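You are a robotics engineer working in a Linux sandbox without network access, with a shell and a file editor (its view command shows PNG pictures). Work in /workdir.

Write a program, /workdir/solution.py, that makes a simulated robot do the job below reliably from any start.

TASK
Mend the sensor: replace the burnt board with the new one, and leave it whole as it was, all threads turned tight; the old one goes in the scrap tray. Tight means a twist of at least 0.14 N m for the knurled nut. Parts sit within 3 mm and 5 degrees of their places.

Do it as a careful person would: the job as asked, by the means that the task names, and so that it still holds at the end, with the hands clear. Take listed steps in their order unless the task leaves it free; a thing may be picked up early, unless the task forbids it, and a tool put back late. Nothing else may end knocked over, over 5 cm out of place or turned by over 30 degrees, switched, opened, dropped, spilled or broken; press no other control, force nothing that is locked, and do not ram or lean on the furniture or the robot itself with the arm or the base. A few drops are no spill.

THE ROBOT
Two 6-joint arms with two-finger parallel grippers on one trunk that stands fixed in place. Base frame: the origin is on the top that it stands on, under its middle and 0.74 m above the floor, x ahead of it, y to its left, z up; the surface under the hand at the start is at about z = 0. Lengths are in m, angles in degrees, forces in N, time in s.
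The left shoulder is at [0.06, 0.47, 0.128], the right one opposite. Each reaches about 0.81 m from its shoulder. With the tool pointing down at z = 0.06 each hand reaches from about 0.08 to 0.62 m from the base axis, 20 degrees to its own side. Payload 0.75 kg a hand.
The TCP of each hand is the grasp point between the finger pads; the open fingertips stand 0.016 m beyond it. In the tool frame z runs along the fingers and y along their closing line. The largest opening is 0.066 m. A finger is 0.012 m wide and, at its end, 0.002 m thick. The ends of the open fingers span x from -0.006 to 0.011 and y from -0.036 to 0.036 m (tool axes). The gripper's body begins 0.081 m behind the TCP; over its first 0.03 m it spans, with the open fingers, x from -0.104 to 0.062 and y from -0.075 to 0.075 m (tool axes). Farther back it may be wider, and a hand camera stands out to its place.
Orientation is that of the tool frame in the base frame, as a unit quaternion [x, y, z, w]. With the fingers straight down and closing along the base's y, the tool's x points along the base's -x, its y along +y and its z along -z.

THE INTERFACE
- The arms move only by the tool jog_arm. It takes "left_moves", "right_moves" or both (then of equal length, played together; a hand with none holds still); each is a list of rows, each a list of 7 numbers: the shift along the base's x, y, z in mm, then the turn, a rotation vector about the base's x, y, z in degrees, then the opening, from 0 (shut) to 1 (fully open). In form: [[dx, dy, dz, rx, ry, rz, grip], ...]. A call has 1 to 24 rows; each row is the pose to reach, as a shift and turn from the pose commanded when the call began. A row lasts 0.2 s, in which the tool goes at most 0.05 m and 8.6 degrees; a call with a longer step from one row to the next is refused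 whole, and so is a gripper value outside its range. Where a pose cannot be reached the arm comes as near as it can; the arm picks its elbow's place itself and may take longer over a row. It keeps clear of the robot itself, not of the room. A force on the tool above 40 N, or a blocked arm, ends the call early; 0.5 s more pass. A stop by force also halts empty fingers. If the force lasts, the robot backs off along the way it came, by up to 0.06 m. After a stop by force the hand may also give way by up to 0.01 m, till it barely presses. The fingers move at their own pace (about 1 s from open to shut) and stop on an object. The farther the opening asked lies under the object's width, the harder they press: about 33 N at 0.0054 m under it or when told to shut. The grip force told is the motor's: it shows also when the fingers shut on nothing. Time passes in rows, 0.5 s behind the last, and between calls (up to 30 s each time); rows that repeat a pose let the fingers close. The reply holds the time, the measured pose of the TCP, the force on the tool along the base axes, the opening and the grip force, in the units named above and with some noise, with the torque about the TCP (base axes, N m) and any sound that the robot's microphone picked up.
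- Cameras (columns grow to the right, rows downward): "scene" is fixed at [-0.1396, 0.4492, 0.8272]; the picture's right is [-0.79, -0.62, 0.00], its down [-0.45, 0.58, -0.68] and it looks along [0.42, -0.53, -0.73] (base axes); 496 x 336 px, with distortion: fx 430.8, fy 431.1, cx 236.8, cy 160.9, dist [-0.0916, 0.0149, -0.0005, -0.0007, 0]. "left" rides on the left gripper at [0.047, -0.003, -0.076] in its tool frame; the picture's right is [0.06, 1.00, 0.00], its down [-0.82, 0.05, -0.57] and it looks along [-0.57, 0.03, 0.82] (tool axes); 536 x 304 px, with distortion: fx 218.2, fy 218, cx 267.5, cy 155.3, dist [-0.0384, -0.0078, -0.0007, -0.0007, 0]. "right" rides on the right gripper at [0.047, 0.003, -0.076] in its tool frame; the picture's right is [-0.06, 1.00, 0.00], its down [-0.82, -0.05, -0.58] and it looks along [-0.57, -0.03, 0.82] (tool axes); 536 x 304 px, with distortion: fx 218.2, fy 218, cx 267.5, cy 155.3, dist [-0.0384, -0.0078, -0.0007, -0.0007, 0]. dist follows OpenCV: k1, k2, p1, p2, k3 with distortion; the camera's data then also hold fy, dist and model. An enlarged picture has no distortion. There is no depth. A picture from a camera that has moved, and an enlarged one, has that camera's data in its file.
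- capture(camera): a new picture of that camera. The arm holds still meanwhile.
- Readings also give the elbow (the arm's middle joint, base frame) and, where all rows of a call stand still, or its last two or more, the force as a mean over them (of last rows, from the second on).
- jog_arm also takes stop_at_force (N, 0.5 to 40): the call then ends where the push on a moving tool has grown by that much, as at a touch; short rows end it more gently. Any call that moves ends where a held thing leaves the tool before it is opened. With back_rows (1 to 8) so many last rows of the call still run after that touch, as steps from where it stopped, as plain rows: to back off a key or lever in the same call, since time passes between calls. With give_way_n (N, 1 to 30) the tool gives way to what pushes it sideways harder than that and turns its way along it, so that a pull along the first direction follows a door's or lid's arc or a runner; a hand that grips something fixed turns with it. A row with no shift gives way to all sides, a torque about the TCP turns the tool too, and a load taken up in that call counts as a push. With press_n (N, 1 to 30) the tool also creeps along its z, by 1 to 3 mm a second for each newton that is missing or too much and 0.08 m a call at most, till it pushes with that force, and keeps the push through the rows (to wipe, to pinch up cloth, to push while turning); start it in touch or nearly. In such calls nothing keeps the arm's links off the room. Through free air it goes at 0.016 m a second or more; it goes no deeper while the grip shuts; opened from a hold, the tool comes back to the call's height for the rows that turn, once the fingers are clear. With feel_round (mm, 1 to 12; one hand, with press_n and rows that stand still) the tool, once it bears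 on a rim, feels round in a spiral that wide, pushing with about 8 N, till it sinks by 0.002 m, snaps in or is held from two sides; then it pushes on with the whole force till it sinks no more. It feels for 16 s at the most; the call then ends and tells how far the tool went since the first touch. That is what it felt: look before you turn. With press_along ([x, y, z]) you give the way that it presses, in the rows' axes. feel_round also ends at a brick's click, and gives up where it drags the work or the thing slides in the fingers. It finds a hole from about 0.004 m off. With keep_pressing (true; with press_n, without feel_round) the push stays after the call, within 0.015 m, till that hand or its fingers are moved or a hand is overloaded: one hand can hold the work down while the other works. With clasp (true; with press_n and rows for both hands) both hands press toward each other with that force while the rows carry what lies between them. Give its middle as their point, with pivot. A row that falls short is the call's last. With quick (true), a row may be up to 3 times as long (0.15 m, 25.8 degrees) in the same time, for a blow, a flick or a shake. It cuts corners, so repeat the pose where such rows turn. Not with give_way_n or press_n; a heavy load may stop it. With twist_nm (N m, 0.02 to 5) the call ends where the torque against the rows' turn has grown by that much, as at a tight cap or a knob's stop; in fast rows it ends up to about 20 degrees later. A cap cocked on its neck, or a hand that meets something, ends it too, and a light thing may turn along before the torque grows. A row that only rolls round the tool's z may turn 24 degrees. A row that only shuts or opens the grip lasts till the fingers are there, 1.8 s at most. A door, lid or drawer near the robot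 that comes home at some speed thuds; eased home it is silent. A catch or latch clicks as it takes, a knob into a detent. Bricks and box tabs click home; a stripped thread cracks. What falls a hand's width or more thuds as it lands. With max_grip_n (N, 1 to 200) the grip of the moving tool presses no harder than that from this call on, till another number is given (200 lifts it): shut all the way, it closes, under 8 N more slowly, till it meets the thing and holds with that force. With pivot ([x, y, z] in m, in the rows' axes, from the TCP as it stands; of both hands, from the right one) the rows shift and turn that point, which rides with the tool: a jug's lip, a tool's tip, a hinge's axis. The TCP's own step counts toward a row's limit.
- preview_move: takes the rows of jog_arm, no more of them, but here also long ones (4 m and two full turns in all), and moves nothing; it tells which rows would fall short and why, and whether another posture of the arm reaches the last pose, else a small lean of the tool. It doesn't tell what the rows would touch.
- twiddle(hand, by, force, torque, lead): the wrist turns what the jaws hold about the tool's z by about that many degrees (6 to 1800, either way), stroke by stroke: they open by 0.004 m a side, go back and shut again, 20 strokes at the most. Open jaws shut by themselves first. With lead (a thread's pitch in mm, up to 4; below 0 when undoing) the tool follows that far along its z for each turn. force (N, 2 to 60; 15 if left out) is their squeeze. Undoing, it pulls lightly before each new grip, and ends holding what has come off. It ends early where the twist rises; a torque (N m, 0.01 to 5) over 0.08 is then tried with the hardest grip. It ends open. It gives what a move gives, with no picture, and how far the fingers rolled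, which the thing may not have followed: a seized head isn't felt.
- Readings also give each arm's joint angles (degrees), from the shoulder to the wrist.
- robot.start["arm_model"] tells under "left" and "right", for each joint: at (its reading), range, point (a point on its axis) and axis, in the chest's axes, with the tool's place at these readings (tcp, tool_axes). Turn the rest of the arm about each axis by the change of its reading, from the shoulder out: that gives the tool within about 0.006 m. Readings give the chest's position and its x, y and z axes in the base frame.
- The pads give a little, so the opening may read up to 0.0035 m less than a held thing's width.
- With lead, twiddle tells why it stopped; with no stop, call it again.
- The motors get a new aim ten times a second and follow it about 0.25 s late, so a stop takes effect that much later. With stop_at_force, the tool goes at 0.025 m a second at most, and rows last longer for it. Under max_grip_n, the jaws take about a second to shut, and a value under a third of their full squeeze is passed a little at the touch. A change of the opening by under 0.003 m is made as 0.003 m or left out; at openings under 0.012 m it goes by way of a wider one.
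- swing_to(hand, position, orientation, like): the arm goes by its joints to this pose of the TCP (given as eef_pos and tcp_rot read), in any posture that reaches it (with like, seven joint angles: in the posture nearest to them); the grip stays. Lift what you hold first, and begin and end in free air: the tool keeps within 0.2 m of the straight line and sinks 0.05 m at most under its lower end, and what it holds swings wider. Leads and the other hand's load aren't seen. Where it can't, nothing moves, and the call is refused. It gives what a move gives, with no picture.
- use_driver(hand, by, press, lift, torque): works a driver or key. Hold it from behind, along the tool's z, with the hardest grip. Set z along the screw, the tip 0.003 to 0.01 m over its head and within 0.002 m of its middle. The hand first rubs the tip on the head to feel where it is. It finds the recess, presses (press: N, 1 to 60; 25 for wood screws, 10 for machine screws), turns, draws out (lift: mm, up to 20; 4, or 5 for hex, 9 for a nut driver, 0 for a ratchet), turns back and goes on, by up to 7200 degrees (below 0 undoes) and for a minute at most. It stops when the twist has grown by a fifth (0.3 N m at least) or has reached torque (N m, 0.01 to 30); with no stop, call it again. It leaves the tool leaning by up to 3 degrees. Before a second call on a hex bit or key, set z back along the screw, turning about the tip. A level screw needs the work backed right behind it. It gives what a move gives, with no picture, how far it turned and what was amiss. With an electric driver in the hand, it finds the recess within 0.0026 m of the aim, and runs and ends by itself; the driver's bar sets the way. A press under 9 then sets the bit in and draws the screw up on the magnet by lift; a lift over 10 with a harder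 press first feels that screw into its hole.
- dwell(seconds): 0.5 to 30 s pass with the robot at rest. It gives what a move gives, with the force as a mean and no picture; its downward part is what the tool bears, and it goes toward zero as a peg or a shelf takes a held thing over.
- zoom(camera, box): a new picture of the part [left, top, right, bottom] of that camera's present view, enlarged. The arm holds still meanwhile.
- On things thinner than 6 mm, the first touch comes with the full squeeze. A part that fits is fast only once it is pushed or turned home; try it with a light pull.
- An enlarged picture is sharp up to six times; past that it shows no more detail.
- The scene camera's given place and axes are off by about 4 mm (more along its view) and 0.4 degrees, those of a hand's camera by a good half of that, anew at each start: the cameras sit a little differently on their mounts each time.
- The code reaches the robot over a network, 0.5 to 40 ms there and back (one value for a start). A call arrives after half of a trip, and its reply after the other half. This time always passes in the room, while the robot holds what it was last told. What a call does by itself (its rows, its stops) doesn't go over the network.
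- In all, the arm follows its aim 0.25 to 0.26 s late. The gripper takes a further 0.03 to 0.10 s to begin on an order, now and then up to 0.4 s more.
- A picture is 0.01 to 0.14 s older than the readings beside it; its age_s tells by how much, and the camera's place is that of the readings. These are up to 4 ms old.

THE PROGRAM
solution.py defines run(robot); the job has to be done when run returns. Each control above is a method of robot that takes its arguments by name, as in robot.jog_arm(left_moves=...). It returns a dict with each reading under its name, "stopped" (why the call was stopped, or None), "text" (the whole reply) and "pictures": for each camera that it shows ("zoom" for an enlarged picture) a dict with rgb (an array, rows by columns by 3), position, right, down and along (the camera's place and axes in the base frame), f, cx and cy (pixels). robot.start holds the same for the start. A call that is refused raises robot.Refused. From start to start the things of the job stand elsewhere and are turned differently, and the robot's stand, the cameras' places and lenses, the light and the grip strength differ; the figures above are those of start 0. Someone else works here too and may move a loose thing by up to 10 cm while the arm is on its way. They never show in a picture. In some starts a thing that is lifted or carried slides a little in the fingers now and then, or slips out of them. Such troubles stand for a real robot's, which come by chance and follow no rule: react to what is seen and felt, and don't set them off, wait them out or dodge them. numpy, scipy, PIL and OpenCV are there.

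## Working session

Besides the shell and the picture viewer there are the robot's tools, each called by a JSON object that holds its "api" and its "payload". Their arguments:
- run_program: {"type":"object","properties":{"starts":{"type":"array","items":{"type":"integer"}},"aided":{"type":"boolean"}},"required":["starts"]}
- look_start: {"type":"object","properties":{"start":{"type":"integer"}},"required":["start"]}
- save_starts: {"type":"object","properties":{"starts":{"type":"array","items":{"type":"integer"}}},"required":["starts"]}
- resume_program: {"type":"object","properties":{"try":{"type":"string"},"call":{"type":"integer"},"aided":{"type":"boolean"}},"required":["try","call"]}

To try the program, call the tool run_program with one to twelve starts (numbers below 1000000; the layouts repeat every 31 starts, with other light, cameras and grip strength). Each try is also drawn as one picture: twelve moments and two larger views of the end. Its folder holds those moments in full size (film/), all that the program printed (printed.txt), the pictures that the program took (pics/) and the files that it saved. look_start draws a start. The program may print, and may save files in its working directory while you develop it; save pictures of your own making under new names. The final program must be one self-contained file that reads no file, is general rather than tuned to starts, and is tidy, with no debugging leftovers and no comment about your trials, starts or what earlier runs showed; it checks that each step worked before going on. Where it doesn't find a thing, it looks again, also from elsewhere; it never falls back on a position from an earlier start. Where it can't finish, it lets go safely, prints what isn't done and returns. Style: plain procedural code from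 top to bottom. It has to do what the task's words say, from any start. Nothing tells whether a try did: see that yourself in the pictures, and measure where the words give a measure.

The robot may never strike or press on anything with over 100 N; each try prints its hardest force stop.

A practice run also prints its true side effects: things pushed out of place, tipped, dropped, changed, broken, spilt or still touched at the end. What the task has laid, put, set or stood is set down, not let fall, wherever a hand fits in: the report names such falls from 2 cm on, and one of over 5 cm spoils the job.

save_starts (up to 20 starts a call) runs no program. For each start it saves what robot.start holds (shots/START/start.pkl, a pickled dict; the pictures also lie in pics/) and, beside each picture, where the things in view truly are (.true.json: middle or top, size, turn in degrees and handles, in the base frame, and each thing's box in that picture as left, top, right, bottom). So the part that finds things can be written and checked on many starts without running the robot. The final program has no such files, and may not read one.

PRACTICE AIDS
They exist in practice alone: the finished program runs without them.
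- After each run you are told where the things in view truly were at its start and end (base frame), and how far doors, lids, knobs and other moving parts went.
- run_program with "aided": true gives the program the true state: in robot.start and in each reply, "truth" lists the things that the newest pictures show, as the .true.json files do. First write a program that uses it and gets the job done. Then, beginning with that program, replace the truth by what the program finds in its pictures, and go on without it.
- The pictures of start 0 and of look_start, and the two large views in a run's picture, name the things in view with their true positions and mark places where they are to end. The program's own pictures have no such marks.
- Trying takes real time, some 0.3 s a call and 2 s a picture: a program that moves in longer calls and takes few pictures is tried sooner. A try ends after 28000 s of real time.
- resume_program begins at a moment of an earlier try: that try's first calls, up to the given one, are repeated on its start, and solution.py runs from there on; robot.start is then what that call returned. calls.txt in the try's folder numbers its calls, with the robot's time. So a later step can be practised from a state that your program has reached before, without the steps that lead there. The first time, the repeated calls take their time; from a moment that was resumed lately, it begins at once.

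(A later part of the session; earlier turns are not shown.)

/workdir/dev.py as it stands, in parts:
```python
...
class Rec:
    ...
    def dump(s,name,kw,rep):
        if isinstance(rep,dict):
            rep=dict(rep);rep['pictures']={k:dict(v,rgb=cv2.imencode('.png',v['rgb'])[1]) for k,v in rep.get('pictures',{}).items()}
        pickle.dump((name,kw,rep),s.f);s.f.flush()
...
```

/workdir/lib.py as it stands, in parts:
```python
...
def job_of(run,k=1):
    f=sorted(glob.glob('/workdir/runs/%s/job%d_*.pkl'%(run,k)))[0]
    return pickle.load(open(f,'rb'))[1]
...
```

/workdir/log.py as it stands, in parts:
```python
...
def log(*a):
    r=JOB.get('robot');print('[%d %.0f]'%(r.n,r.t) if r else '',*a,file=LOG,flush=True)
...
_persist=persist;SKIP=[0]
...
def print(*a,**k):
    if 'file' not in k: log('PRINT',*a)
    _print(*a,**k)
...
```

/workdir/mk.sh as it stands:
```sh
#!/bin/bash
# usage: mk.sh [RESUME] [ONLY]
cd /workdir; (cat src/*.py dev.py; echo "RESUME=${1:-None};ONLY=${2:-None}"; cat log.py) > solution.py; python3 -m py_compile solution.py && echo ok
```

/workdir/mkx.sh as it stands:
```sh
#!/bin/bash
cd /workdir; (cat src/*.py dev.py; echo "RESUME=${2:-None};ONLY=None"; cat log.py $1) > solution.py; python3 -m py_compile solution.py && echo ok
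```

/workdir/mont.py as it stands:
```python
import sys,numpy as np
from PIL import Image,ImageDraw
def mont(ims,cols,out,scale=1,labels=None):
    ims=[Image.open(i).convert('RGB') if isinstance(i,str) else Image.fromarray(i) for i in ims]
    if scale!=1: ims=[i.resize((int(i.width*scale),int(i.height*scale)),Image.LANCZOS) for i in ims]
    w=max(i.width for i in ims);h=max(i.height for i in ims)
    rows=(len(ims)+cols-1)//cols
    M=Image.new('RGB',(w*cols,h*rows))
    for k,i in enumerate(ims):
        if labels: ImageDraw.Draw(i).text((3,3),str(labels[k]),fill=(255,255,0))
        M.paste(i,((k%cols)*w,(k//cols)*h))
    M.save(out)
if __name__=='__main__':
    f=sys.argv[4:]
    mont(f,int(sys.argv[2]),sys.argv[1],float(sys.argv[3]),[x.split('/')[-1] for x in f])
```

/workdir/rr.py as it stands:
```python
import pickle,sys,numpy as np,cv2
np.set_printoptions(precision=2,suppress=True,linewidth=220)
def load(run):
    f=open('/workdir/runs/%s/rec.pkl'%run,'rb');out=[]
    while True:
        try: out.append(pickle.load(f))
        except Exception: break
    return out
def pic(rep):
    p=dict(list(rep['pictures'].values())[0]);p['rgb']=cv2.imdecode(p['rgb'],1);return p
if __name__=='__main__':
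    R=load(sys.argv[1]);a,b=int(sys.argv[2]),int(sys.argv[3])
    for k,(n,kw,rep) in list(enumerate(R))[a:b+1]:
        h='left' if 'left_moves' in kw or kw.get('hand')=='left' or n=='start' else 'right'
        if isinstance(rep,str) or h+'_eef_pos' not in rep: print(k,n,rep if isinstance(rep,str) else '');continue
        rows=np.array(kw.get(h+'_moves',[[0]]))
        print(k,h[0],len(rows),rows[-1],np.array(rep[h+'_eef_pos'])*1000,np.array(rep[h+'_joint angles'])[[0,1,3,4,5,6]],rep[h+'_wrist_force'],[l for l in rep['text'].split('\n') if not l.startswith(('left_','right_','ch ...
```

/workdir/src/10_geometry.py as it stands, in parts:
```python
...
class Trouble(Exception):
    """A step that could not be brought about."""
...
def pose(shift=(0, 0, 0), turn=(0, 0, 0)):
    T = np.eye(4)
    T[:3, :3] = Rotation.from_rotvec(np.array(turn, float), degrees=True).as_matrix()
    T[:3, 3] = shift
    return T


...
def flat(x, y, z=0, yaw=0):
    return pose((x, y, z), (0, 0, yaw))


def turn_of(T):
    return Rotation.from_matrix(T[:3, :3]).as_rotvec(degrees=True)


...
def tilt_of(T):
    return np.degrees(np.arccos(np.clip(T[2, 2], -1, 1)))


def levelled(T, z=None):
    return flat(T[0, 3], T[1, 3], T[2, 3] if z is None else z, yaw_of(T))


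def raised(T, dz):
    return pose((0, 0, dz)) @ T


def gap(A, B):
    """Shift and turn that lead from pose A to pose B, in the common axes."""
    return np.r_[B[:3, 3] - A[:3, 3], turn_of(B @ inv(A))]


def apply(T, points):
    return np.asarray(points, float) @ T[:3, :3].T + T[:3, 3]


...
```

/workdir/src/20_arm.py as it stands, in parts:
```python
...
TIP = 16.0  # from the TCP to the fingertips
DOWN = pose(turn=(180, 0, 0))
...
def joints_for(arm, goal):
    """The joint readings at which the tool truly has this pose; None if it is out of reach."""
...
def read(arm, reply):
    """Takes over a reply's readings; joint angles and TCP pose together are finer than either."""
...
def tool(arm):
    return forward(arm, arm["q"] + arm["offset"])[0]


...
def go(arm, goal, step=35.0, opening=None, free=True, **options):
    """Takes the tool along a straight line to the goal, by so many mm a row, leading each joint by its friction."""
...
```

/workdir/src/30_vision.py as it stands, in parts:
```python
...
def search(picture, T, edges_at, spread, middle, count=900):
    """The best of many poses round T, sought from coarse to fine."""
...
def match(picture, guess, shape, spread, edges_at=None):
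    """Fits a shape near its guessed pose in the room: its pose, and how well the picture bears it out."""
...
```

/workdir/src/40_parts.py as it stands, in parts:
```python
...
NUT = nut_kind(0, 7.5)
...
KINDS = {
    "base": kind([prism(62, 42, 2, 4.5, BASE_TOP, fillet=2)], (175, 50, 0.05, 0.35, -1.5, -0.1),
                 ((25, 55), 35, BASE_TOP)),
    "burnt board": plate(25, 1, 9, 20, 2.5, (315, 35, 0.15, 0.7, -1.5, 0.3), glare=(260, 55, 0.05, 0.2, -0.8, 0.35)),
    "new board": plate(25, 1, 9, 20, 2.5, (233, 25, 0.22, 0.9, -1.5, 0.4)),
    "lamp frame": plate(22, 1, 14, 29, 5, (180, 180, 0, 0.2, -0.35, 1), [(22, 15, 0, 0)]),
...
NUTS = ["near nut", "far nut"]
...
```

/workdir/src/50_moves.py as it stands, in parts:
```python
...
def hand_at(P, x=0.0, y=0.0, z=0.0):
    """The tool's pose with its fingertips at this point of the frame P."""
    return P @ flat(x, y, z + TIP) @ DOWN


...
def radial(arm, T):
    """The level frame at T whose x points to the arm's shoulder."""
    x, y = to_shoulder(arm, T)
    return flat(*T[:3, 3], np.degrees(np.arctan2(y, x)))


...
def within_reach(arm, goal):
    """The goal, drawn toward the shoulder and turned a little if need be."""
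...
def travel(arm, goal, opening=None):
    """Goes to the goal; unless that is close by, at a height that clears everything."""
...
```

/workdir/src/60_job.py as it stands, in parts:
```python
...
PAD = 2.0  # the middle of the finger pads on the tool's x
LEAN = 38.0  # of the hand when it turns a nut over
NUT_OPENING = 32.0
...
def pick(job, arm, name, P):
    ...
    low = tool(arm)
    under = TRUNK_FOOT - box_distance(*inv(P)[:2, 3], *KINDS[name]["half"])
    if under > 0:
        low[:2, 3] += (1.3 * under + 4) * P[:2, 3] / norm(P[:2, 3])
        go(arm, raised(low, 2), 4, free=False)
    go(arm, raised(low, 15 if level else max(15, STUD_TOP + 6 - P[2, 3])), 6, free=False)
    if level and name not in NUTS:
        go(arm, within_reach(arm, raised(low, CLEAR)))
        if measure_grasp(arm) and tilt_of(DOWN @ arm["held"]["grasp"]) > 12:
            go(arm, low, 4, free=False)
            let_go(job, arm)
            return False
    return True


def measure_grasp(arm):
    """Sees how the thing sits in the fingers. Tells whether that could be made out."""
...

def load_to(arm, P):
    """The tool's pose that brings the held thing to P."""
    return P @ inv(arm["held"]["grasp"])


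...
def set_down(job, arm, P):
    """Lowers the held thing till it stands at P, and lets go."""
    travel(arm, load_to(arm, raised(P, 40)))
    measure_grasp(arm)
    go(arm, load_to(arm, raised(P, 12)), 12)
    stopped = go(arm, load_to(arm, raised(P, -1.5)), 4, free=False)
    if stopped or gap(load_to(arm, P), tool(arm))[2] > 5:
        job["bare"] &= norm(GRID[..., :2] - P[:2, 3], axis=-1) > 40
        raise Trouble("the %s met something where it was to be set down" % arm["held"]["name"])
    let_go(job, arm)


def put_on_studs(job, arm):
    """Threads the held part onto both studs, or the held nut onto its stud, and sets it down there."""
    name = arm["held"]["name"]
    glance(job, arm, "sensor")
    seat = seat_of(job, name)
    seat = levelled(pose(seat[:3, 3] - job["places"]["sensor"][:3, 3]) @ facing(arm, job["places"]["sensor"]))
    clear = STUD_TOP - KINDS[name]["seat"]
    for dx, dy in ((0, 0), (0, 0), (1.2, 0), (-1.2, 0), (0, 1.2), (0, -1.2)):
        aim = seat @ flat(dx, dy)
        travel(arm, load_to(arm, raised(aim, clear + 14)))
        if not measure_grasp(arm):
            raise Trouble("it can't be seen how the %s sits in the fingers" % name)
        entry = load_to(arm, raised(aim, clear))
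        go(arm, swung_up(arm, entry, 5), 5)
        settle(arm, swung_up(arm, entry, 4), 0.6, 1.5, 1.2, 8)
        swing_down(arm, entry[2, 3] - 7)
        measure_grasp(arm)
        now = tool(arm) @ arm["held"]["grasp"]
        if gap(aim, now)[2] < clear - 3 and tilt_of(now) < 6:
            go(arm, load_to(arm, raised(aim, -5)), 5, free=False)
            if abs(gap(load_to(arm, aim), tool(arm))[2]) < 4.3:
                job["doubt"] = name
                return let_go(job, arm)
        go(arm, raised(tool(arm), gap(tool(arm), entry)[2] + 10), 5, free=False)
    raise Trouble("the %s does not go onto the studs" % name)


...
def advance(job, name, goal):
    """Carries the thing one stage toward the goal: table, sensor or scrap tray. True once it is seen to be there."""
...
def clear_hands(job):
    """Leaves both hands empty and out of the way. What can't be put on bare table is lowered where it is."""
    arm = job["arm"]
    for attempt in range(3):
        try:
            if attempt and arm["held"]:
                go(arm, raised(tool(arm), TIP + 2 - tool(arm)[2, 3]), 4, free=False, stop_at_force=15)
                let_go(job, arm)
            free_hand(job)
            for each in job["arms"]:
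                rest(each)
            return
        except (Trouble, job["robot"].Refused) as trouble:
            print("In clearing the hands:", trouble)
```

```bash
cd /workdir && cat > t23.py <<'EOF'
from lib import *
import re,sys,os
runs=[os.path.basename(r) for r in sorted(glob.glob('runs/04[0245]_start*'))]
for run in runs:
    L=open('runs/%s/log.txt'%run).read().split('\n');R=None;cur=None
    for i,l in enumerate(L):
        m=re.match(r'\[(\d+) \d+\] STEP (\d+) \w+ (.*)',l)
        if m: cur=int(m[2]);nm=m[3]
        m=re.match(r'\[(\d+) \d+\]   from \(([^)]*)\)',l)
        if m and cur>=13:
            R=R or rr.load(run)
            a=int(m[1]);m2=re.match(r'\[(\d+) \d+\]   swing ([\d.]+) ',L[i+1])
            if not m2: continue
            b=int(m2[1]);lev=float(m2[2]);p0=np.array(m[2].split(),float)
            side='left' if 'left_moves' in R[a+1][1] else 'right'
            P=[1000*np.array(R[k][2][side+'_eef_pos']) for k in range(a,b+1)]
            s=''.join(' d%s rest %.1f F%.0f |'%(f'({P[j][0]-P[0][0]:.1f} {P[j][1]-P[0][1]:.1f})',p0[2]+P[j][2]-P[0][2]-lev,R[a+j][2][side+'_wrist_force'][2]) for j in range(1,len(P)))
            g=[re.search(r'grasp \w+ \(([^)]*)\)',x) for x in L[i:i+6]];g=[x for x in g if x]
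            nxt=[x for x in L[i+2:i+8] if '  go z' in x]
            print(run[4:],cur,s,g[0][1].split()[4] if g else '',re.search(r'go z\d+',nxt[0])[0] if nxt else '')
EOF
python3 t23.py
```

```text
start332 13  d(-0.4 0.1) rest 0.9 F2 | 1.8 go z74
start332 14  d(-0.8 0.0) rest -0.9 F0 | 3.0 go z74
start626 13  d(0.8 1.1) rest 6.2 F5 | d(1.0 1.4) rest 6.1 F15 | 1.3 go z99
start626 13  d(-0.5 0.2) rest 6.5 F7 | d(0.6 -0.6) rest -2.9 F7 | 2.2 go z75
start626 14  d(-0.1 -1.5) rest 0.0 F2 | 0.4 go z74
start626 14  d(1.0 1.3) rest 3.4 F2 | d(1.1 1.7) rest 3.4 F7 | 0.4 go z74
start626 14  d(-0.1 0.0) rest 3.4 F6 | d(0.0 0.3) rest 3.3 F11 | -10.0 go z98
start626 14  d(-0.3 -1.0) rest -0.5 F3 | -11.8 go z77
start626 14  d(0.6 0.1) rest 0.8 F5 | -10.5 go z75
start626 14  d(0.7 1.7) rest 1.8 F2 | -10.4 go z76
start628 13  d(0.2 0.9) rest 1.3 F3 | 1.3 go z73
start628 14  d(0.1 -0.9) rest 7.2 F11 | d(-0.2 -0.6) rest 6.6 F18 | 3.1 go z96
start628 14  d(0.0 -1.2) rest 5.8 F10 | d(0.0 -1.1) rest 5.6 F17 | 8.7 go z96
start628 14  d(-0.2 0.1) rest 7.1 F13 | d(1.1 1.0) rest -2.2 F10 | 14.4 go z70
start630 13  d(-0.9 0.9) rest 6.8 F6 | d(-0.7 1.7) rest 6.7 F14 | 1.6 go z97
start630 13  d(-0.1 -0.3) rest 6.8 F8 | d(1.3 0.4) rest -2.5 F11 | 3.2 go z73
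start630 14  d(0.4 0.2) rest 0.8 F0 | 1.2 go z72
start631 13  d(0.0 -2.0) rest 6.9 F11 | d(0.2 -1.9) rest 6.4 F18 | 3.1 go z97
start631 13  d(-0.8 -0.3) rest 2.4 F2 | d(-0.5 -0.5) rest -0.4 F1 | 3.4 go z73
start631 14  d(-0.1 0.7) rest 1.4 F2 | 0.8 go z74
start632 13  d(-0.6 -1.2) rest 2.1 F-0 | d(-0.4 -1.5) rest 1.6 F3 | -1.5 go z74
start632 14  d(-1.1 0.0) rest 1.4 F3 | 1.7 go z73
start634 13  d(0.1 -1.0) rest -0.1 F3 | 1.7 go z73
start634 14  d(0.8 -0.8) rest 0.3 F2 | 1.4 go z74
start640 13  d(-0.4 -0.1) rest 0.2 F2 | 0.7 go z73
start640 14  d(0.0 -0.3) rest 1.3 F3 | 0.9 go z74
start641 13  d(-0.1 0.6) rest 2.2 F3 | d(-0.3 0.4) rest -2.1 F3 | 2.2 go z74
start641 14  d(-1.0 0.3) rest 3.6 F3 | d(-1.1 0.0) rest -1.3 F-0 | 1.5 go z75
start643 13  d(-0.4 0.4) rest 6.4 F6 | d(-0.3 0.3) rest 6.2 F15 | 0.7 go z98
start643 13  d(-0.1 0.2) rest 6.3 F7 | d(0.2 -1.0) rest -2.9 F6 | 2.2 go z74
start643 14  d(-1.1 0.0) rest -1.3 F-2 | 0.8 go z74
start645 13  d(0.7 -0.3) rest 1.6 F3 | 0.8 go z75
start645 14  d(-0.1 -0.9) rest 0.3 F1 | 1.0 go z73
start649 13  d(-0.6 0.8) rest 6.6 F14 | d(-0.5 0.4) rest 6.5 F19 | 0.9 go z99
start649 13  d(-0.8 1.4) rest 6.4 F11 | d(-0.7 1.0) rest 6.2 F18 | 1.0 go z99
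start649 13  d(0.0 -1.0) rest 6.4 F6 | d(0.1 -2.6) rest -2.7 F2 | 2.3 go z75
start649 14  d(-0.5 1.6) rest 7.6 F11 | d(-0.4 1.1) rest 7.5 F18 | 1.3 go z98
start649 14  d(-1.0 0.5) rest 6.9 F13 | d(-1.0 -0.2) rest 6.7 F17 | 1.6 go z98
start649 14  d(-0.6 -2.5) rest 5.8 F2 | d(-0.4 -2.4) rest -2.2 F1 | 3.1 go z74
start626 13  d(0.1 0.1) rest 3.6 F2 | d(0.7 -0.3) rest -2.4 F7 | 3.0 go z71
start626 14  d(0.3 -1.9) rest 6.5 F12 | d(0.5 0.0) rest -3.3 F8 | 4.5 go z70
start930 13  d(0.5 1.9) rest 7.3 F14 | d(0.4 1.6) rest -2.2 F11 | 1.2 go z72
start930 14  d(-0.8 0.3) rest 4.0 F1 | d(-1.1 0.6) rest 1.0 F3 | 2.3 go z73
start932 13  d(0.7 -1.4) rest 0.3 F2 | -0.0 go z71
start932 14  d(-0.2 0.7) rest 6.1 F13 | d(0.8 2.5) rest 3.9 F20 | -1.6 go z94
start932 14  d(0.6 0.3) rest -1.4 F3 | -1.8 go z68
start933 13  d(0.2 -0.8) rest 4.4 F-1 | d(-0.2 -1.0) rest 0.1 F1 | 0.7 go z72
start933 14  d(-1.2 0.0) rest 6.6 F5 | d(-1.1 -0.3) rest 6.5 F12 | -0.0 go z96
start933 14  d(-0.5 -0.7) rest 4.9 F3 | d(-0.2 -0.1) rest 0.9 F4 | 0.7 go z72
start935 13  d(0.3 -0.7) rest 1.2 F4 | 1.8 go z71
start935 14  d(0.1 0.7) rest 0.7 F1 | 1.0 go z71
start939 13  d(0.8 -0.7) rest 6.8 F17 | d(-1.6 -1.4) rest -3.2 F9 | -16.2 go z97
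start939 13  d(-0.7 -0.5) rest -2.0 F-0 | -16.4 go z70
start939 14  d(1.0 -1.5) rest 6.7 F13 | d(1.3 -2.0) rest 6.6 F21 | 1.1 go z95
start939 14  d(-1.2 0.0) rest -0.3 F3 | 1.0 go z71
start942 13  d(-0.9 0.6) rest 0.8 F1 | 1.0 go z71
start942 14  d(0.0 -0.7) rest 7.3 F8 | d(0.1 -1.2) rest 7.3 F17 | 1.6 go z96
start942 14  d(-1.5 -0.4) rest 2.5 F2 | d(-0.9 0.0) rest -0.7 F1 | 2.2 go z73
start946 13  d(-0.7 -0.3) rest 2.8 F1 | d(-0.4 -0.3) rest -0.3 F0 | 2.0 go z71
start946 14  d(-1.0 0.2) rest -0.8 F2 | 0.7 go z71
start949 13  d(-0.9 0.0) rest 2.5 F2 | d(-1.0 -0.1) rest -0.3 F-0 | 0.7 go z69
start949 14  d(-0.1 -0.8) rest 6.7 F13 | d(0.1 -1.3) rest 6.4 F20 | 1.5 go z95
start949 14  d(-0.3 0.2) rest 7.0 F11 | d(-0.2 -0.1) rest 6.8 F21 | 1.8 go z94
start949 14  d(-0.2 -0.5) rest 7.0 F11 | d(-0.1 -1.4) rest 6.7 F20 | 1.3 go z94
start949 14  d(-0.4 1.5) rest 0.3 F2 | 1.5 go z70
start954 13  d(1.1 -1.6) rest 6.3 F9 | d(1.2 -2.0) rest 5.9 F19 | 0.8 go z96
start954 13  d(-1.0 -0.7) rest -0.9 F2 | 0.6 go z72
start954 14  d(-0.6 -0.2) rest 2.3 F2 | d(-0.4 -0.2) rest 0.5 F1 | 0.8 go z73
start957 13  d(0.8 1.4) rest 8.6 F8 | d(1.2 2.4) rest 7.6 F15 | -3.2 go z92
start957 13  d(-0.3 -0.3) rest 8.1 F5 | d(-0.8 0.7) rest -0.6 F2 | -3.3 go z68
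start957 14  d(0.0 0.5) rest 0.2 F2 | 1.4 go z69
start1241 13  d(-0.1 0.6) rest -0.3 F1 | 1.2 go z71
start1241 14  d(-0.1 0.3) rest 2.7 F3 | d(-0.3 0.1) rest -1.4 F1 | 3.2 go z71
start1244 13  d(0.6 1.9) rest 6.6 F5 | d(0.7 2.2) rest 6.5 F12 | 1.3 go z94
start1244 13  d(-0.1 -0.8) rest 2.0 F-2 | d(0.5 -0.9) rest -1.7 F2 | 1.1 go z70
start1244 14  d(-0.5 -0.9) rest 4.7 F1 | d(-0.1 -1.1) rest 0.0 F2 | 0.8 go z69
start1247 13  d(-0.9 -0.1) rest 0.4 F-0 | 0.8 go z72
start1247 14  d(-0.1 -0.4) rest 3.5 F-1 | d(0.3 -0.3) rest -1.0 F2 | 2.3 go z73
start1251 13  d(-0.2 -0.7) rest 2.0 F3 | d(-0.3 -0.3) rest -1.7 F2 | 2.2 go z71
start1251 14  d(0.2 -0.5) rest -0.3 F2 | 0.9 go z72
start1253 13  d(-0.5 -1.3) rest 5.0 F5 | d(-1.1 -2.3) rest -3.3 F2 | 3.5 go z70
start1253 14  d(-0.3 -1.9) rest 1.8 F0 | 1.0 go z69
start1254 13  d(0.5 1.7) rest 7.7 F10 | d(0.8 3.0) rest 6.5 F16 | -4.3 go z93
start1254 13  d(-0.4 -0.7) rest 3.6 F5 | d(-0.5 -0.5) rest -0.5 F3 | -5.2 go z69
start1254 14  d(0.4 -1.2) rest 0.6 F9 | 4.9 go z66
start1255 13  d(-0.2 0.9) rest 3.8 F3 | d(0.1 1.0) rest -1.1 F0 | 0.0 go z72
start1255 14  d(0.7 -0.6) rest 7.1 F5 | d(0.9 -1.0) rest 6.8 F14 | -0.9 go z95
start1255 14  d(0.9 -2.4) rest 7.1 F4 | d(1.0 -2.7) rest 7.0 F8 | -1.7 go z95
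start1255 14  d(-0.3 -0.1) rest 7.0 F-0 | d(-0.2 -0.2) rest 6.9 F10 | -2.0 go z95
start1255 14  d(-0.4 0.0) rest 4.4 F3 | d(-0.8 0.3) rest -1.8 F7 | -0.9 go z71
start1257 13  d(0.6 0.0) rest 1.1 F0 | 1.5 go z71
start1257 14  d(-0.2 0.1) rest 1.1 F1 | 1.5 go z72
start1258 13  d(-1.6 0.6) rest 7.3 F9 | d(-1.3 1.6) rest 7.3 F19 | 0.9 go z95
start1258 13  d(0.4 -0.6) rest 6.9 F5 | d(0.5 -0.3) rest 6.8 F14 | 4.5 go z95
start1258 13  d(-1.1 -0.7) rest 7.6 F8 | d(-1.0 -0.7) rest 7.5 F16 | 4.7 go z95
start1258 13  d(0.7 -0.6) rest 7.3 F12 | d(0.9 -0.3) rest 7.1 F16 | 4.2 go z95
start1258 13  d(-0.6 -1.0) rest 7.5 F12 | d(-0.5 -0.9) rest 7.4 F17 | 4.6 go z95
start1258 13  d(0.7 1.5) rest 7.0 F3 | d(0.8 1.6) rest 6.9 F14 | 4.9 go z95
start1258 13  d(-0.1 -1.2) rest 6.6 F10 | d(0.0 -1.0) rest 6.5 F16 | 1.5 go z96
start1258 13  d(0.7 -2.2) rest 7.0 F4 | d(0.8 -2.0) rest 6.9 F14 | 1.6 go z96
start1258 13  d(1.3 0.7) rest 3.1 F0 | d(1.4 0.7) rest 0.6 F2 | 1.4 go z72
start1258 14  d(0.1 -0.1) rest 2.8 F3 | d(0.2 -0.1) rest 0.3 F4 | 0.5 go z70
start1266 13  d(0.8 -0.8) rest 1.0 F3 | 1.0 go z71
start1266 14  d(0.2 -0.9) rest 0.9 F3 | 2.8 go z71
start1268 13  d(-0.7 0.6) rest 2.2 F2 | d(-0.7 0.6) rest -0.6 F1 | 1.1 go z72
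start1268 14  d(0.5 -0.3) rest 0.1 F-0 | 2.0 go z72
start1270 13  d(-0.6 -1.5) rest 6.8 F12 | d(-0.5 -1.3) rest 6.8 F16 | 1.8 go z94
start1270 13  d(0.4 0.6) rest 6.6 F3 | d(0.1 0.4) rest 1.4 F4 | 1.8 go z70
start1270 14  d(0.5 0.9) rest 0.4 F1 | 1.0 go z71
start1270 14  d(-0.2 0.0) rest -0.6 F-1 | 3.6 go z69
start1550 13  d(0.1 1.1) rest 0.2 F0 | 1.0 go z70
start1550 14  d(-0.5 0.4) rest 0.7 F1 | 1.3 go z72
start1552 13  d(-0.9 0.4) rest 6.2 F11 | d(0.9 1.2) rest -2.7 F4 | 1.9 go z71
start1552 14  d(0.5 0.0) rest 2.8 F2 | d(0.6 0.4) rest -0.8 F0 | 0.8 go z68
start1553 13  d(0.4 0.0) rest 4.0 F1 | d(-0.2 0.3) rest -1.1 F0 | 1.2 go z72
start1553 14  d(-0.3 1.0) rest 7.0 F3 | d(0.4 0.3) rest -1.0 F1 | 2.7 go z72
start1555 13  d(0.3 0.2) rest 0.3 F-1 | 1.7 go z72
start1555 14  d(-0.3 0.3) rest 1.1 F3 | 2.3 go z70
start1556 13  d(0.8 1.0) rest 1.2 F-2 | 1.5 go z69
start1556 14  d(0.7 -1.7) rest 7.5 F12 | d(0.8 -1.6) rest 7.2 F19 | 1.6 go z93
start1556 14  d(-0.5 -0.9) rest 7.7 F9 | d(-0.6 -0.4) rest 7.1 F18 | 3.3 go z92
start1556 14  d(-1.1 -1.0) rest 7.9 F14 | d(-1.9 -1.5) rest 4.0 F19 | 7.9 go z92
start1556 14  d(1.1 1.1) rest 8.4 F14 | d(3.4 1.2) rest -1.7 F9 | -39.3 go z87
start1556 14  d(0.7 0.7) rest 6.9 F14 | d(0.7 1.5) rest 5.6 F20 | -38.9 go z84
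start1556 14  d(2.2 3.5) rest 7.2 F9 | d(3.0 5.2) rest 7.0 F17 | -38.7 go z83
start1558 13  d(0.1 -0.9) rest 7.2 F7 | d(0.2 -0.8) rest 7.1 F14 | 1.5 go z94
start1558 13  d(-0.7 -0.1) rest 7.4 F3 | d(-0.6 0.0) rest 7.3 F12 | 1.8 go z94
start1558 13  d(0.2 0.0) rest 8.0 F3 | d(0.5 0.2) rest 7.3 F12 | 2.2 go z94
start1558 13  d(0.5 0.4) rest 7.0 F8 | d(1.0 1.3) rest 6.7 F12 | 0.5 go z94
start1558 13  d(-0.9 0.4) rest 7.4 F6 | d(-1.1 1.5) rest 0.4 F2 | -0.4 go z70
start1558 14  d(0.2 0.4) rest 1.3 F2 | 1.2 go z70
start1559 13  d(1.3 -0.9) rest 7.4 F15 | d(1.7 -2.1) rest 4.5 F22 | -0.1 go z96
start1559 13  d(-0.1 0.2) rest 1.3 F2 | 0.1 go z70
start1559 14  d(-1.0 0.7) rest 1.2 F3 | 1.8 go z71
start1560 13  d(0.5 1.2) rest 6.7 F4 | d(0.6 1.6) rest 6.5 F14 | 1.0 go z93
start1560 13  d(-0.3 1.0) rest 6.9 F7 | d(-0.1 2.3) rest 6.5 F15 | 0.5 go z93
start1560 13  d(-0.3 -0.8) rest 6.7 F7 | d(1.5 -0.3) rest -2.6 F1 | 1.8 go z69
start1560 14  d(0.6 -0.9) rest 2.1 F3 | d(0.7 -0.8) rest 0.3 F1 | 1.6 go z71
start1562 13  d(-0.4 0.1) rest -0.2 F3 | 1.2 go z72
start1562 14  d(0.2 1.6) rest 6.7 F8 | d(0.3 1.4) rest 6.6 F16 | 1.7 go z96
start1562 14  d(0.0 0.7) rest 6.5 F6 | d(0.1 0.5) rest 6.5 F15 | 1.4 go z96
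start1562 14  d(0.4 -0.2) rest 7.9 F8 | d(0.3 -1.1) rest 7.6 F16 | 1.0 go z96
start1562 14  d(-0.8 0.5) rest 3.0 F1 | d(-0.7 0.4) rest 0.4 F3 | 0.6 go z73
start1566 13  d(-0.1 -0.1) rest 0.2 F2 | 1.9 go z72
start1566 14  d(-0.8 1.1) rest 1.5 F3 | 1.7 go z72
start1569 13  d(-0.6 0.5) rest 0.6 F2 | 1.5 go z69
start1569 14  d(-0.6 0.9) rest 0.8 F1 | 1.2 go z70
start1570 13  d(0.2 0.0) rest 0.3 F1 | 1.4 go z71
start1570 14  d(0.4 -0.7) rest 3.7 F2 | d(0.4 -0.8) rest -0.8 F-0 | 1.4 go z71
```

```bash
cd /workdir && cat > t24.py <<'EOF'
from lib import *
job=job_of('045_start1556',14)
for arm in job['arms']:
  for lean in (0,12,20,30):
    bad=[]
    for far in (235,260,300,400,480,505,530):
        n=b=0
        for ang in range(-90,91,15):
            xy=arm['points'][0,:2]+far*np.array([np.cos(np.radians(ang)),np.sin(np.radians(ang))])
            if xy[0]<90 or xy[0]>400 or abs(xy[1])>470: continue
            for turn in (-60,0,60):
                for s in (1,-1):
                    for z in (2,42,105):
                        T=radial(arm,flat(*xy))@flat(0,0,z,turn)@pose(turn=(0,s*lean,0))@flat(0,0,TIP)@DOWN
                        n+=1;b+=joints_for(arm,T) is None
        bad.append('%d:%d/%d'%(far,b,n))
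    print(arm['side'],lean,*bad)
EOF
python3 t24.py; grep -h "grasp True" runs/04[0245]_*/log.txt | python3 -c "
import sys,re,numpy as np
v=np.array([abs(float(re.search(r'\(([^)]*)\)',l)[1].split()[4])) for l in sys.stdin]);print(len(v),[(t,(v>t).sum()) for t in (4,6,8,12,16,20,30)])"; for r in runs/04[0245]_*; do grep "grasp True" $r/log.txt | python3 -c "
import sys,re
o=[]
for l in sys.stdin:
    g=re.search(r'\(([^)]*)\)',l)[1].split()
    if abs(float(g[4]))>8: o.append(l.split()[0][1:]+':'+g[4])
if o: print('$r',*o)"; done
```

```text
left 0 235:0/108 260:0/108 300:0/108 400:0/54 480:0/54 505:0/36 530:0/36
left 12 235:0/108 260:0/108 300:0/108 400:0/54 480:0/54 505:0/36 530:2/36
left 20 235:6/108 260:0/108 300:0/108 400:0/54 480:0/54 505:2/36 530:6/36
left 30 235:12/108 260:6/108 300:0/108 400:0/54 480:3/54 505:6/36 530:10/36
right 0 235:0/108 260:0/108 300:0/108 400:0/54 480:0/54 505:0/36 530:0/36
right 12 235:0/108 260:0/108 300:0/108 400:0/54 480:0/54 505:0/36 530:2/36
right 20 235:6/108 260:0/108 300:0/108 400:0/54 480:0/54 505:2/36 530:6/36
right 30 235:12/108 260:12/108 300:0/108 400:0/54 480:3/54 505:6/36 530:10/36
1485 [(4, np.int64(45)), (6, np.int64(22)), (8, np.int64(21)), (12, np.int64(11)), (16, np.int64(10)), (20, np.int64(7)), (30, np.int64(7))]
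runs/040_start626 858:-10.0 861:-11.9 865:-11.8 869:-9.8 879:-10.5 883:-10.9 889:-10.4
runs/040_start628 817:8.7 820:9.9 825:14.4
runs/042_start939 615:-16.2 618:-16.4 621:-16.4
runs/045_start1556 824:11.9 830:-39.3 833:-39.3 838:-38.9 841:-38.8 853:-38.7 859:-38.9 866:-38.8
```

```bash
cd /workdir && python3 - <<'EOF'
p='src/60_job.py';s=open(p).read()
s=s.replace('''        if measure_grasp(arm) and tilt_of(DOWN @ arm["held"]["grasp"]) > 12:
''','''        if measure_grasp(arm) and askew_by(arm) > SLANT:
''')
s=s.replace('''LEAN = 38.0''','''SLANT = 12.0  # the hand makes up for so much of a thing's lean in the fingers
LEAN = 38.0''')
s=s.replace('''def load_to(arm, P):
    """The tool's pose that brings the held thing to P."""
    return P @ inv(arm["held"]["grasp"])
''','''def askew_by(arm):
    return tilt_of(DOWN @ arm["held"]["grasp"])


def load_to(arm, P):
    """The tool's pose that brings the held thing to P."""
    return P @ inv(arm["held"]["grasp"])


def touch_down(arm, P):
    """The tool's pose at which the held thing, or else a fingertip, meets the ground at P."""
    T, held = load_to(arm, P), arm["held"]
    if askew_by(arm) > SLANT:
        back = turn_of(levelled(T @ DOWN) @ inv(T @ DOWN)) * (1 - SLANT / askew_by(arm))
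        T = pose(P[:3, 3], back) @ pose(-P[:3, 3]) @ T
    ends = apply(T @ held["grasp"], [(side * held["form"]["half"][0], 0, 0) for side in (1, -1)])
    tips = apply(T, [(x, 0, TIP + 1.5) for x in (-2, 9)])
    return raised(T, P[2, 3] - min(ends[:, 2].min(), tips[:, 2].min()))
''')
s=s.replace('''    travel(arm, load_to(arm, raised(P, 40)))
    measure_grasp(arm)
    go(arm, load_to(arm, raised(P, 12)), 12)
    stopped = go(arm, load_to(arm, raised(P, -1.5)), 4, free=False)
    if stopped or gap(load_to(arm, P), tool(arm))[2] > 5:
''','''    travel(arm, raised(touch_down(arm, P), 40))
    measure_grasp(arm)
    goal = touch_down(arm, P)
    go(arm, raised(goal, 12), 12)
    if go(arm, raised(goal, -1.5), 4, free=False) or gap(goal, tool(arm))[2] > 5:
''')
s=s.replace('''        if not measure_grasp(arm):
            raise Trouble("it can't be seen how the %s sits in the fingers" % name)
''','''        if not measure_grasp(arm) or askew_by(arm) > (7 if name in NUTS else 1.5 * SLANT):
            raise Trouble("the %s does not sit straight in the fingers" % name)
''')
s=s.replace('''                go(arm, raised(tool(arm), TIP + 2 - tool(arm)[2, 3]), 4, free=False, stop_at_force=15)
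''','''                low = within_reach(arm, hand_at(levelled(tool(arm) @ DOWN, 0), z=2))
                go(arm, low, 4, free=False, stop_at_force=15)
''')
open(p,'w').write(s)
EOF
cat > tmp/c.py <<'EOF'
from lib import *
job=job_of('045_start1556',14);arm=job['arms'][1]
P=radial(arm,flat(250,-100))
for name,g in (('far nut',(-0.4,0.4,-10,-0.3,-38.9,0.2)),('far nut',(0.9,0.3,-17.9,0.7,1.3,0.2)),('bezel',(2,0,-18,0,30,0)),('bezel',(2,0,-18,0,-30,0)),('bezel',(2,0,-18,0,-2,0))):
    arm['held']=dict(name=name,form=KINDS[name],grasp=DOWN@pose(g[:3],g[3:]))
    T=touch_down(arm,P);print(gap(P,T@DOWN),gap(P,T@arm['held']['grasp']),gap(P,load_to(arm,P)@DOWN))
EOF
cp tmp/c.py c_.py; python3 c_.py; rm c_.py; ./mk.sh "'045_start1556/job14_772.pkl'" None
```

```text
[-1.5  -2.01 18.99 10.63 -5.56 -0.14] [ -0.    -0.     9.29 -23.83  12.49   0.06] [ -3.42  -5.65   7.53  34.47 -18.03  -0.2 ]
[ 0.53  1.2  17.88 -0.84  1.22 -0.2 ] [ 0.  0.  0. -0. -0. -0.] [ 0.53  1.2  17.88 -0.84  1.22 -0.2 ]
[  2.6    5.07  32.02 -10.68   5.48  -0.  ] [ 0.    0.   14.83 16.01 -8.22 -0.  ] [  4.9    9.55  14.59 -26.69  13.7   -0.  ]
[-0.82 -1.59 32.86 10.68 -5.48 -0.  ] [  0.     0.    14.83 -16.01   8.22  -0.  ] [ -3.32  -6.47  16.59  26.69 -13.7   -0.  ]
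[ 0.63  1.22 18.06  1.78 -0.91 -0.  ] [ 0.  0.  0. -0.  0. -0.] [ 0.63  1.22 18.06  1.78 -0.91 -0.  ]
ok
```

{"api": "resume_program", "payload": {"try": "045_start1556", "call": 772, "aided": true}}

```text
start 1556: the program ran to its end; ended at 1139 s after 211 calls; force stops 0; side effects: none; picture: runs/046_start1556/film.png
truly, at the start (base frame, m): sensor base middle [0.159, -0.037, 0.041], turned -143.0 degrees; board middle [0.304, 0.295, 0.008], turned -92.0 degrees; lamp frame middle [0.159, -0.037, 0.036], turned -143.0 degrees; acrylic window middle [0.159, -0.037, 0.047], turned -143.0 degrees; gel carrier middle [0.159, -0.037, 0.06], turned -143.0 degrees; sensor bezel middle [0.159, -0.037, 0.063], turned -143.0 degrees; knurled nut middle [0.189, -0.014, 0.073], turned -143.0 degrees; knurled nut middle [0.128, -0.06, 0.073], turned -143.0 degrees; burnt board middle [0.159, -0.037, 0.028], turned -143.0 degrees; scrap top [0.334, -0.193, 0.004], turned -60.0 degrees; scrap tray middle [0.334, -0.193, 0.013], turned -60.0 degrees; touch sensor leaflet middle [0.547, 0.061, 0.133], turned -92.0 degrees
truly, at the end (base frame, m): sensor base middle [0.16, -0.039, 0.041], turned -144.0 degrees; board middle [0.16, -0.04, 0.027], turned -144.0 degrees; lamp frame middle [0.161, -0.04, 0.036], turned -144.0 degrees; acrylic window middle [0.16, -0.04, 0.047], turned -144.0 degrees; gel carrier middle [0.16, -0.039, 0.06], turned -144.0 degrees; sensor bezel middle [0.159, -0.04, 0.063], turned -144.0 degrees; knurled nut middle [0.191, -0.017, 0.073], turned 130.0 degrees; knurled nut middle [0.129, -0.062, 0.073], turned 123.0 degrees; burnt board middle [0.335, -0.192, 0.012], turned -60.0 degrees; scrap top [0.334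, -0.193, 0.004], turned -60.0 degrees; backdrop cloth middle [0.324, 0.508, 0.02], its own corners [[0.223, 0.583, 0.005], [0.269, 0.487, 0.001], [0.374, 0.417, 0.001], [0.364, 0.628, 0.001]], 28% lying open; scrap tray middle [0.334, -0.193, 0.013], turned -60.0 degrees
The sensor is mended, both nuts are tight and the burnt board is in the scrap tray.
```

```bash
cd /workdir && grep -v "rec \|roll\|settle\|watch" runs/046_start1556/log.txt | head -70
```

```text
[0 0] STEP 14 fasten far nut
[5 907]  located right sensor (162.0 -41.1 -1.1 34.6) [(161, -39, 0, -145.0, 0)] {'near nut': np.float64(68.2)} 6
[10 912]  located right far nut (192.2 -139.9 -0.6 -111.6) [(192, -17, 67, 131.0, 0), (190, -139, 0, 179.0, 0)]  6
[10 912]   down (192.9 -138.1 18.4) open 42
[13 916]   go z2 (-0.5 -0.5 0.8 -0.1 -0.0 0.1) F(1.1 1.5 3.5) Tz0.01 w41.8 
[15 918]   shut far nut (191.6 -140.2 19.3) F(1.3 0.8 -0.4) Tz-0.04 w17.4 
[16 919]   go z18 (-0.5 -1.7 2.1 -0.4 0.1 -0.1) F(0.5 0.6 -5.3) Tz-0.05 w17.4 
[19 922]  glanced sensor
[22 924]   grasp True (-0.9 0.2 -19.5 0.1 1.2 -0.0) [(192, -17, 67, 131.0, 0), (130, -60, 94, 146.0, 0)] [(161, -39, 0, -145.0, 0)]
[24 926]   from (130.6 -62.3 104.5)
[25 927]   swing 93.4 (130.8 -62.6 94.6) F(-0.7 -0.1 2.4) Tz0.01 w17.4 
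[26 927]   grasp True (-0.8 0.3 -19.3 -0.0 1.5 -0.0) [(192, -17, 67, 131.0, 0), (129, -61, 75, 146.0, 1)] [(161, -39, 0, -145.0, 0)]
[27 929]   go z70 (0.7 0.6 5.5 0.2 0.2 0.0) F(-0.9 0.5 14.1) Tz0.00 w17.4 
[36 935]  located right sensor (160.5 -41.7 -0.6 34.7) [(161, -39, 0, -145.0, 0)] {'near nut': np.float64(68.2), 'far nut': np.float64(76.1)} 7
[39 939]   down (130.7 -62.6 93.3) open 32
[43 943]   go z77 (0.0 -0.4 0.2 0.0 0.2 0.2) F(1.7 2.3 2.8) Tz0.03 w31.9 
[46 945]   shut far nut (130.5 -63.0 93.5) F(1.0 5.0 -1.7) Tz0.02 w18.6 
[59 962]   shut far nut (130.7 -62.2 92.8) F(0.1 -1.2 -2.6) Tz0.00 w17.4 
[72 979]   shut far nut (130.1 -63.5 91.3) F(1.2 0.2 -3.1) Tz-0.05 w18.6 
[86 996]   shut far nut (130.4 -62.8 90.7) F(0.1 -1.7 -2.5) Tz0.01 w18.6 
[97 1014]   shut far nut (130.0 -63.5 89.8) F(-0.8 0.9 5.4) Tz0.04 w18.6 
[113 1036]   shut far nut (129.9 -63.6 91.4) F(0.6 3.3 2.7) Tz-0.05 w17.4 
[129 1060]   shut far nut (129.9 -63.6 90.0) F(0.5 4.1 -0.4) Tz0.00 w18.6 
[153 1086]   shut far nut (128.5 -66.4 90.1) F(1.1 2.7 0.7) Tz0.00 w18.3 
[161 1092]   shut far nut (128.9 -65.4 89.5) F(0.0 0.2 3.7) Tz0.00 w18.3 
[168 1098]   shut far nut (129.0 -65.1 89.1) F(0.0 0.6 3.3) Tz-0.03 w18.3 
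[179 1108]  seated far nut True 67.8
[179 1108] STEP 15 fasten near nut
[184 1112]  located right sensor (160.8 -41.7 -1.5 35.7) [(160, -39, 0, -144.0, 0)] {'near nut': np.float64(68.2), 'far nut': np.float64(67.8)} 7
[189 1117]   down (191.2 -18.6 90.6) open 32
[191 1119]   go z75 (0.2 -0.6 2.6 0.4 -0.2 -0.1) F(1.4 0.9 2.8) Tz0.03 w31.6 
[198 1124]   shut near nut (191.6 -18.3 91.4) F(-1.1 -3.1 -0.7) Tz0.02 w17.7 
[207 1132]  seated near nut True 67.9
[207 1132] PRINT The sensor is mended, both nuts are tight and the burnt board is in the scrap tray.
[211 1139] END
```

```bash
cd /workdir && cat > tmp/e47.py <<'EOF'

def mend(job):
    JOB.update(job);arm=job['arm']=job['arms'][1];arm['resting']=False
    R=pickle.load(open('/workdir/tmp/rep.pkl','rb'))
    for a in job['arms']: read(a,R)
    arm['order']=arm['q']+arm['mean sag'];arm['opening']=0
    arm['held']=dict(name='far nut',width=arm['width'],grasp=DOWN@pose((0.5,0.5,-11.4),(0,-39.3,0)),form=NUT)
    job['places']['sensor']=flat(161.6,-41.2,-1.1,34.6);job['form']['far nut']=NUT
    first=[1]
    def step(job,name):
        if first:
            first.pop();put_on_studs(job,arm)
        return advance(job,name,'sensor')
    _persist(job,step,'far nut')
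EOF
python3 - <<'EOF'
import sys;sys.path.insert(0,'/workdir')
import rr,pickle
R=rr.load('045_start1556');r=dict(R[832][2]);r.pop('pictures');pickle.dump(r,open('/workdir/tmp/rep.pkl','wb'));print(R[832][0],r.keys())
EOF
./mkx.sh tmp/e47.py "'045_start1556/job14_772.pkl'"
```

```text
jog_arm dict_keys(['stopped', 'text', 'time_s', 'left_eef_pos', 'left_tcp_rot', 'left_wrist_force', 'left_torque', 'left_grip_width', 'left_gripper_force', 'left_joint angles', 'left_elbow', 'right_eef_pos', 'right_tcp_rot', 'right_wrist_force', 'right_torque', 'right_grip_width', 'right_gripper_force', 'right_joint angles', 'right_elbow', "right joints allow a turn about the tool's z of", 'chest position', 'chest axes', 'truth'])
ok
```

{"api": "resume_program", "payload": {"try": "045_start1556", "call": 832, "aided": true}}

```text
start 1556: the program ran to its end; ended at 1051 s after 94 calls; force stops 0; side effects: none; picture: runs/047_start1556/film.png
truly, at the start (base frame, m): sensor base middle [0.159, -0.037, 0.041], turned -143.0 degrees; board middle [0.304, 0.295, 0.008], turned -92.0 degrees; lamp frame middle [0.159, -0.037, 0.036], turned -143.0 degrees; acrylic window middle [0.159, -0.037, 0.047], turned -143.0 degrees; gel carrier middle [0.159, -0.037, 0.06], turned -143.0 degrees; sensor bezel middle [0.159, -0.037, 0.063], turned -143.0 degrees; knurled nut middle [0.189, -0.014, 0.073], turned -143.0 degrees; knurled nut middle [0.128, -0.06, 0.073], turned -143.0 degrees; burnt board middle [0.159, -0.037, 0.028], turned -143.0 degrees; scrap top [0.334, -0.193, 0.004], turned -60.0 degrees; scrap tray middle [0.334, -0.193, 0.013], turned -60.0 degrees; touch sensor leaflet middle [0.547, 0.061, 0.133], turned -92.0 degrees
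truly, at the end (base frame, m): sensor base middle [0.161, -0.039, 0.041], turned -145.0 degrees; board middle [0.16, -0.04, 0.028], turned -145.0 degrees; lamp frame middle [0.162, -0.039, 0.036], turned -145.0 degrees; acrylic window middle [0.161, -0.039, 0.047], turned -145.0 degrees; gel carrier middle [0.161, -0.039, 0.06], turned -145.0 degrees; sensor bezel middle [0.16, -0.04, 0.063], turned -145.0 degrees; knurled nut middle [0.192, -0.017, 0.073], turned 131.0 degrees; knurled nut middle [0.129, -0.061, 0.079], turned 147.0 degrees; burnt board middle [0.335, -0.192, 0.012], turned -60.0 degrees; scrap top [0.334, -0.193, 0.004], turned -60.0 degrees; backdrop cloth middle [0.324, 0.508, 0.02], its own corners [[0.223, 0.583, 0.005], [0.269, 0.487, 0.001], [0.374, 0.417, 0.001], [0.364, 0.628, 0.001]], 28% lying open; scrap tray middle [0.334, -0.193, 0.013], turned -60.0 degrees
Trying again: the far nut does not sit straight in the fingers
The sensor is mended, both nuts are tight and the burnt board is in the scrap tray.
```

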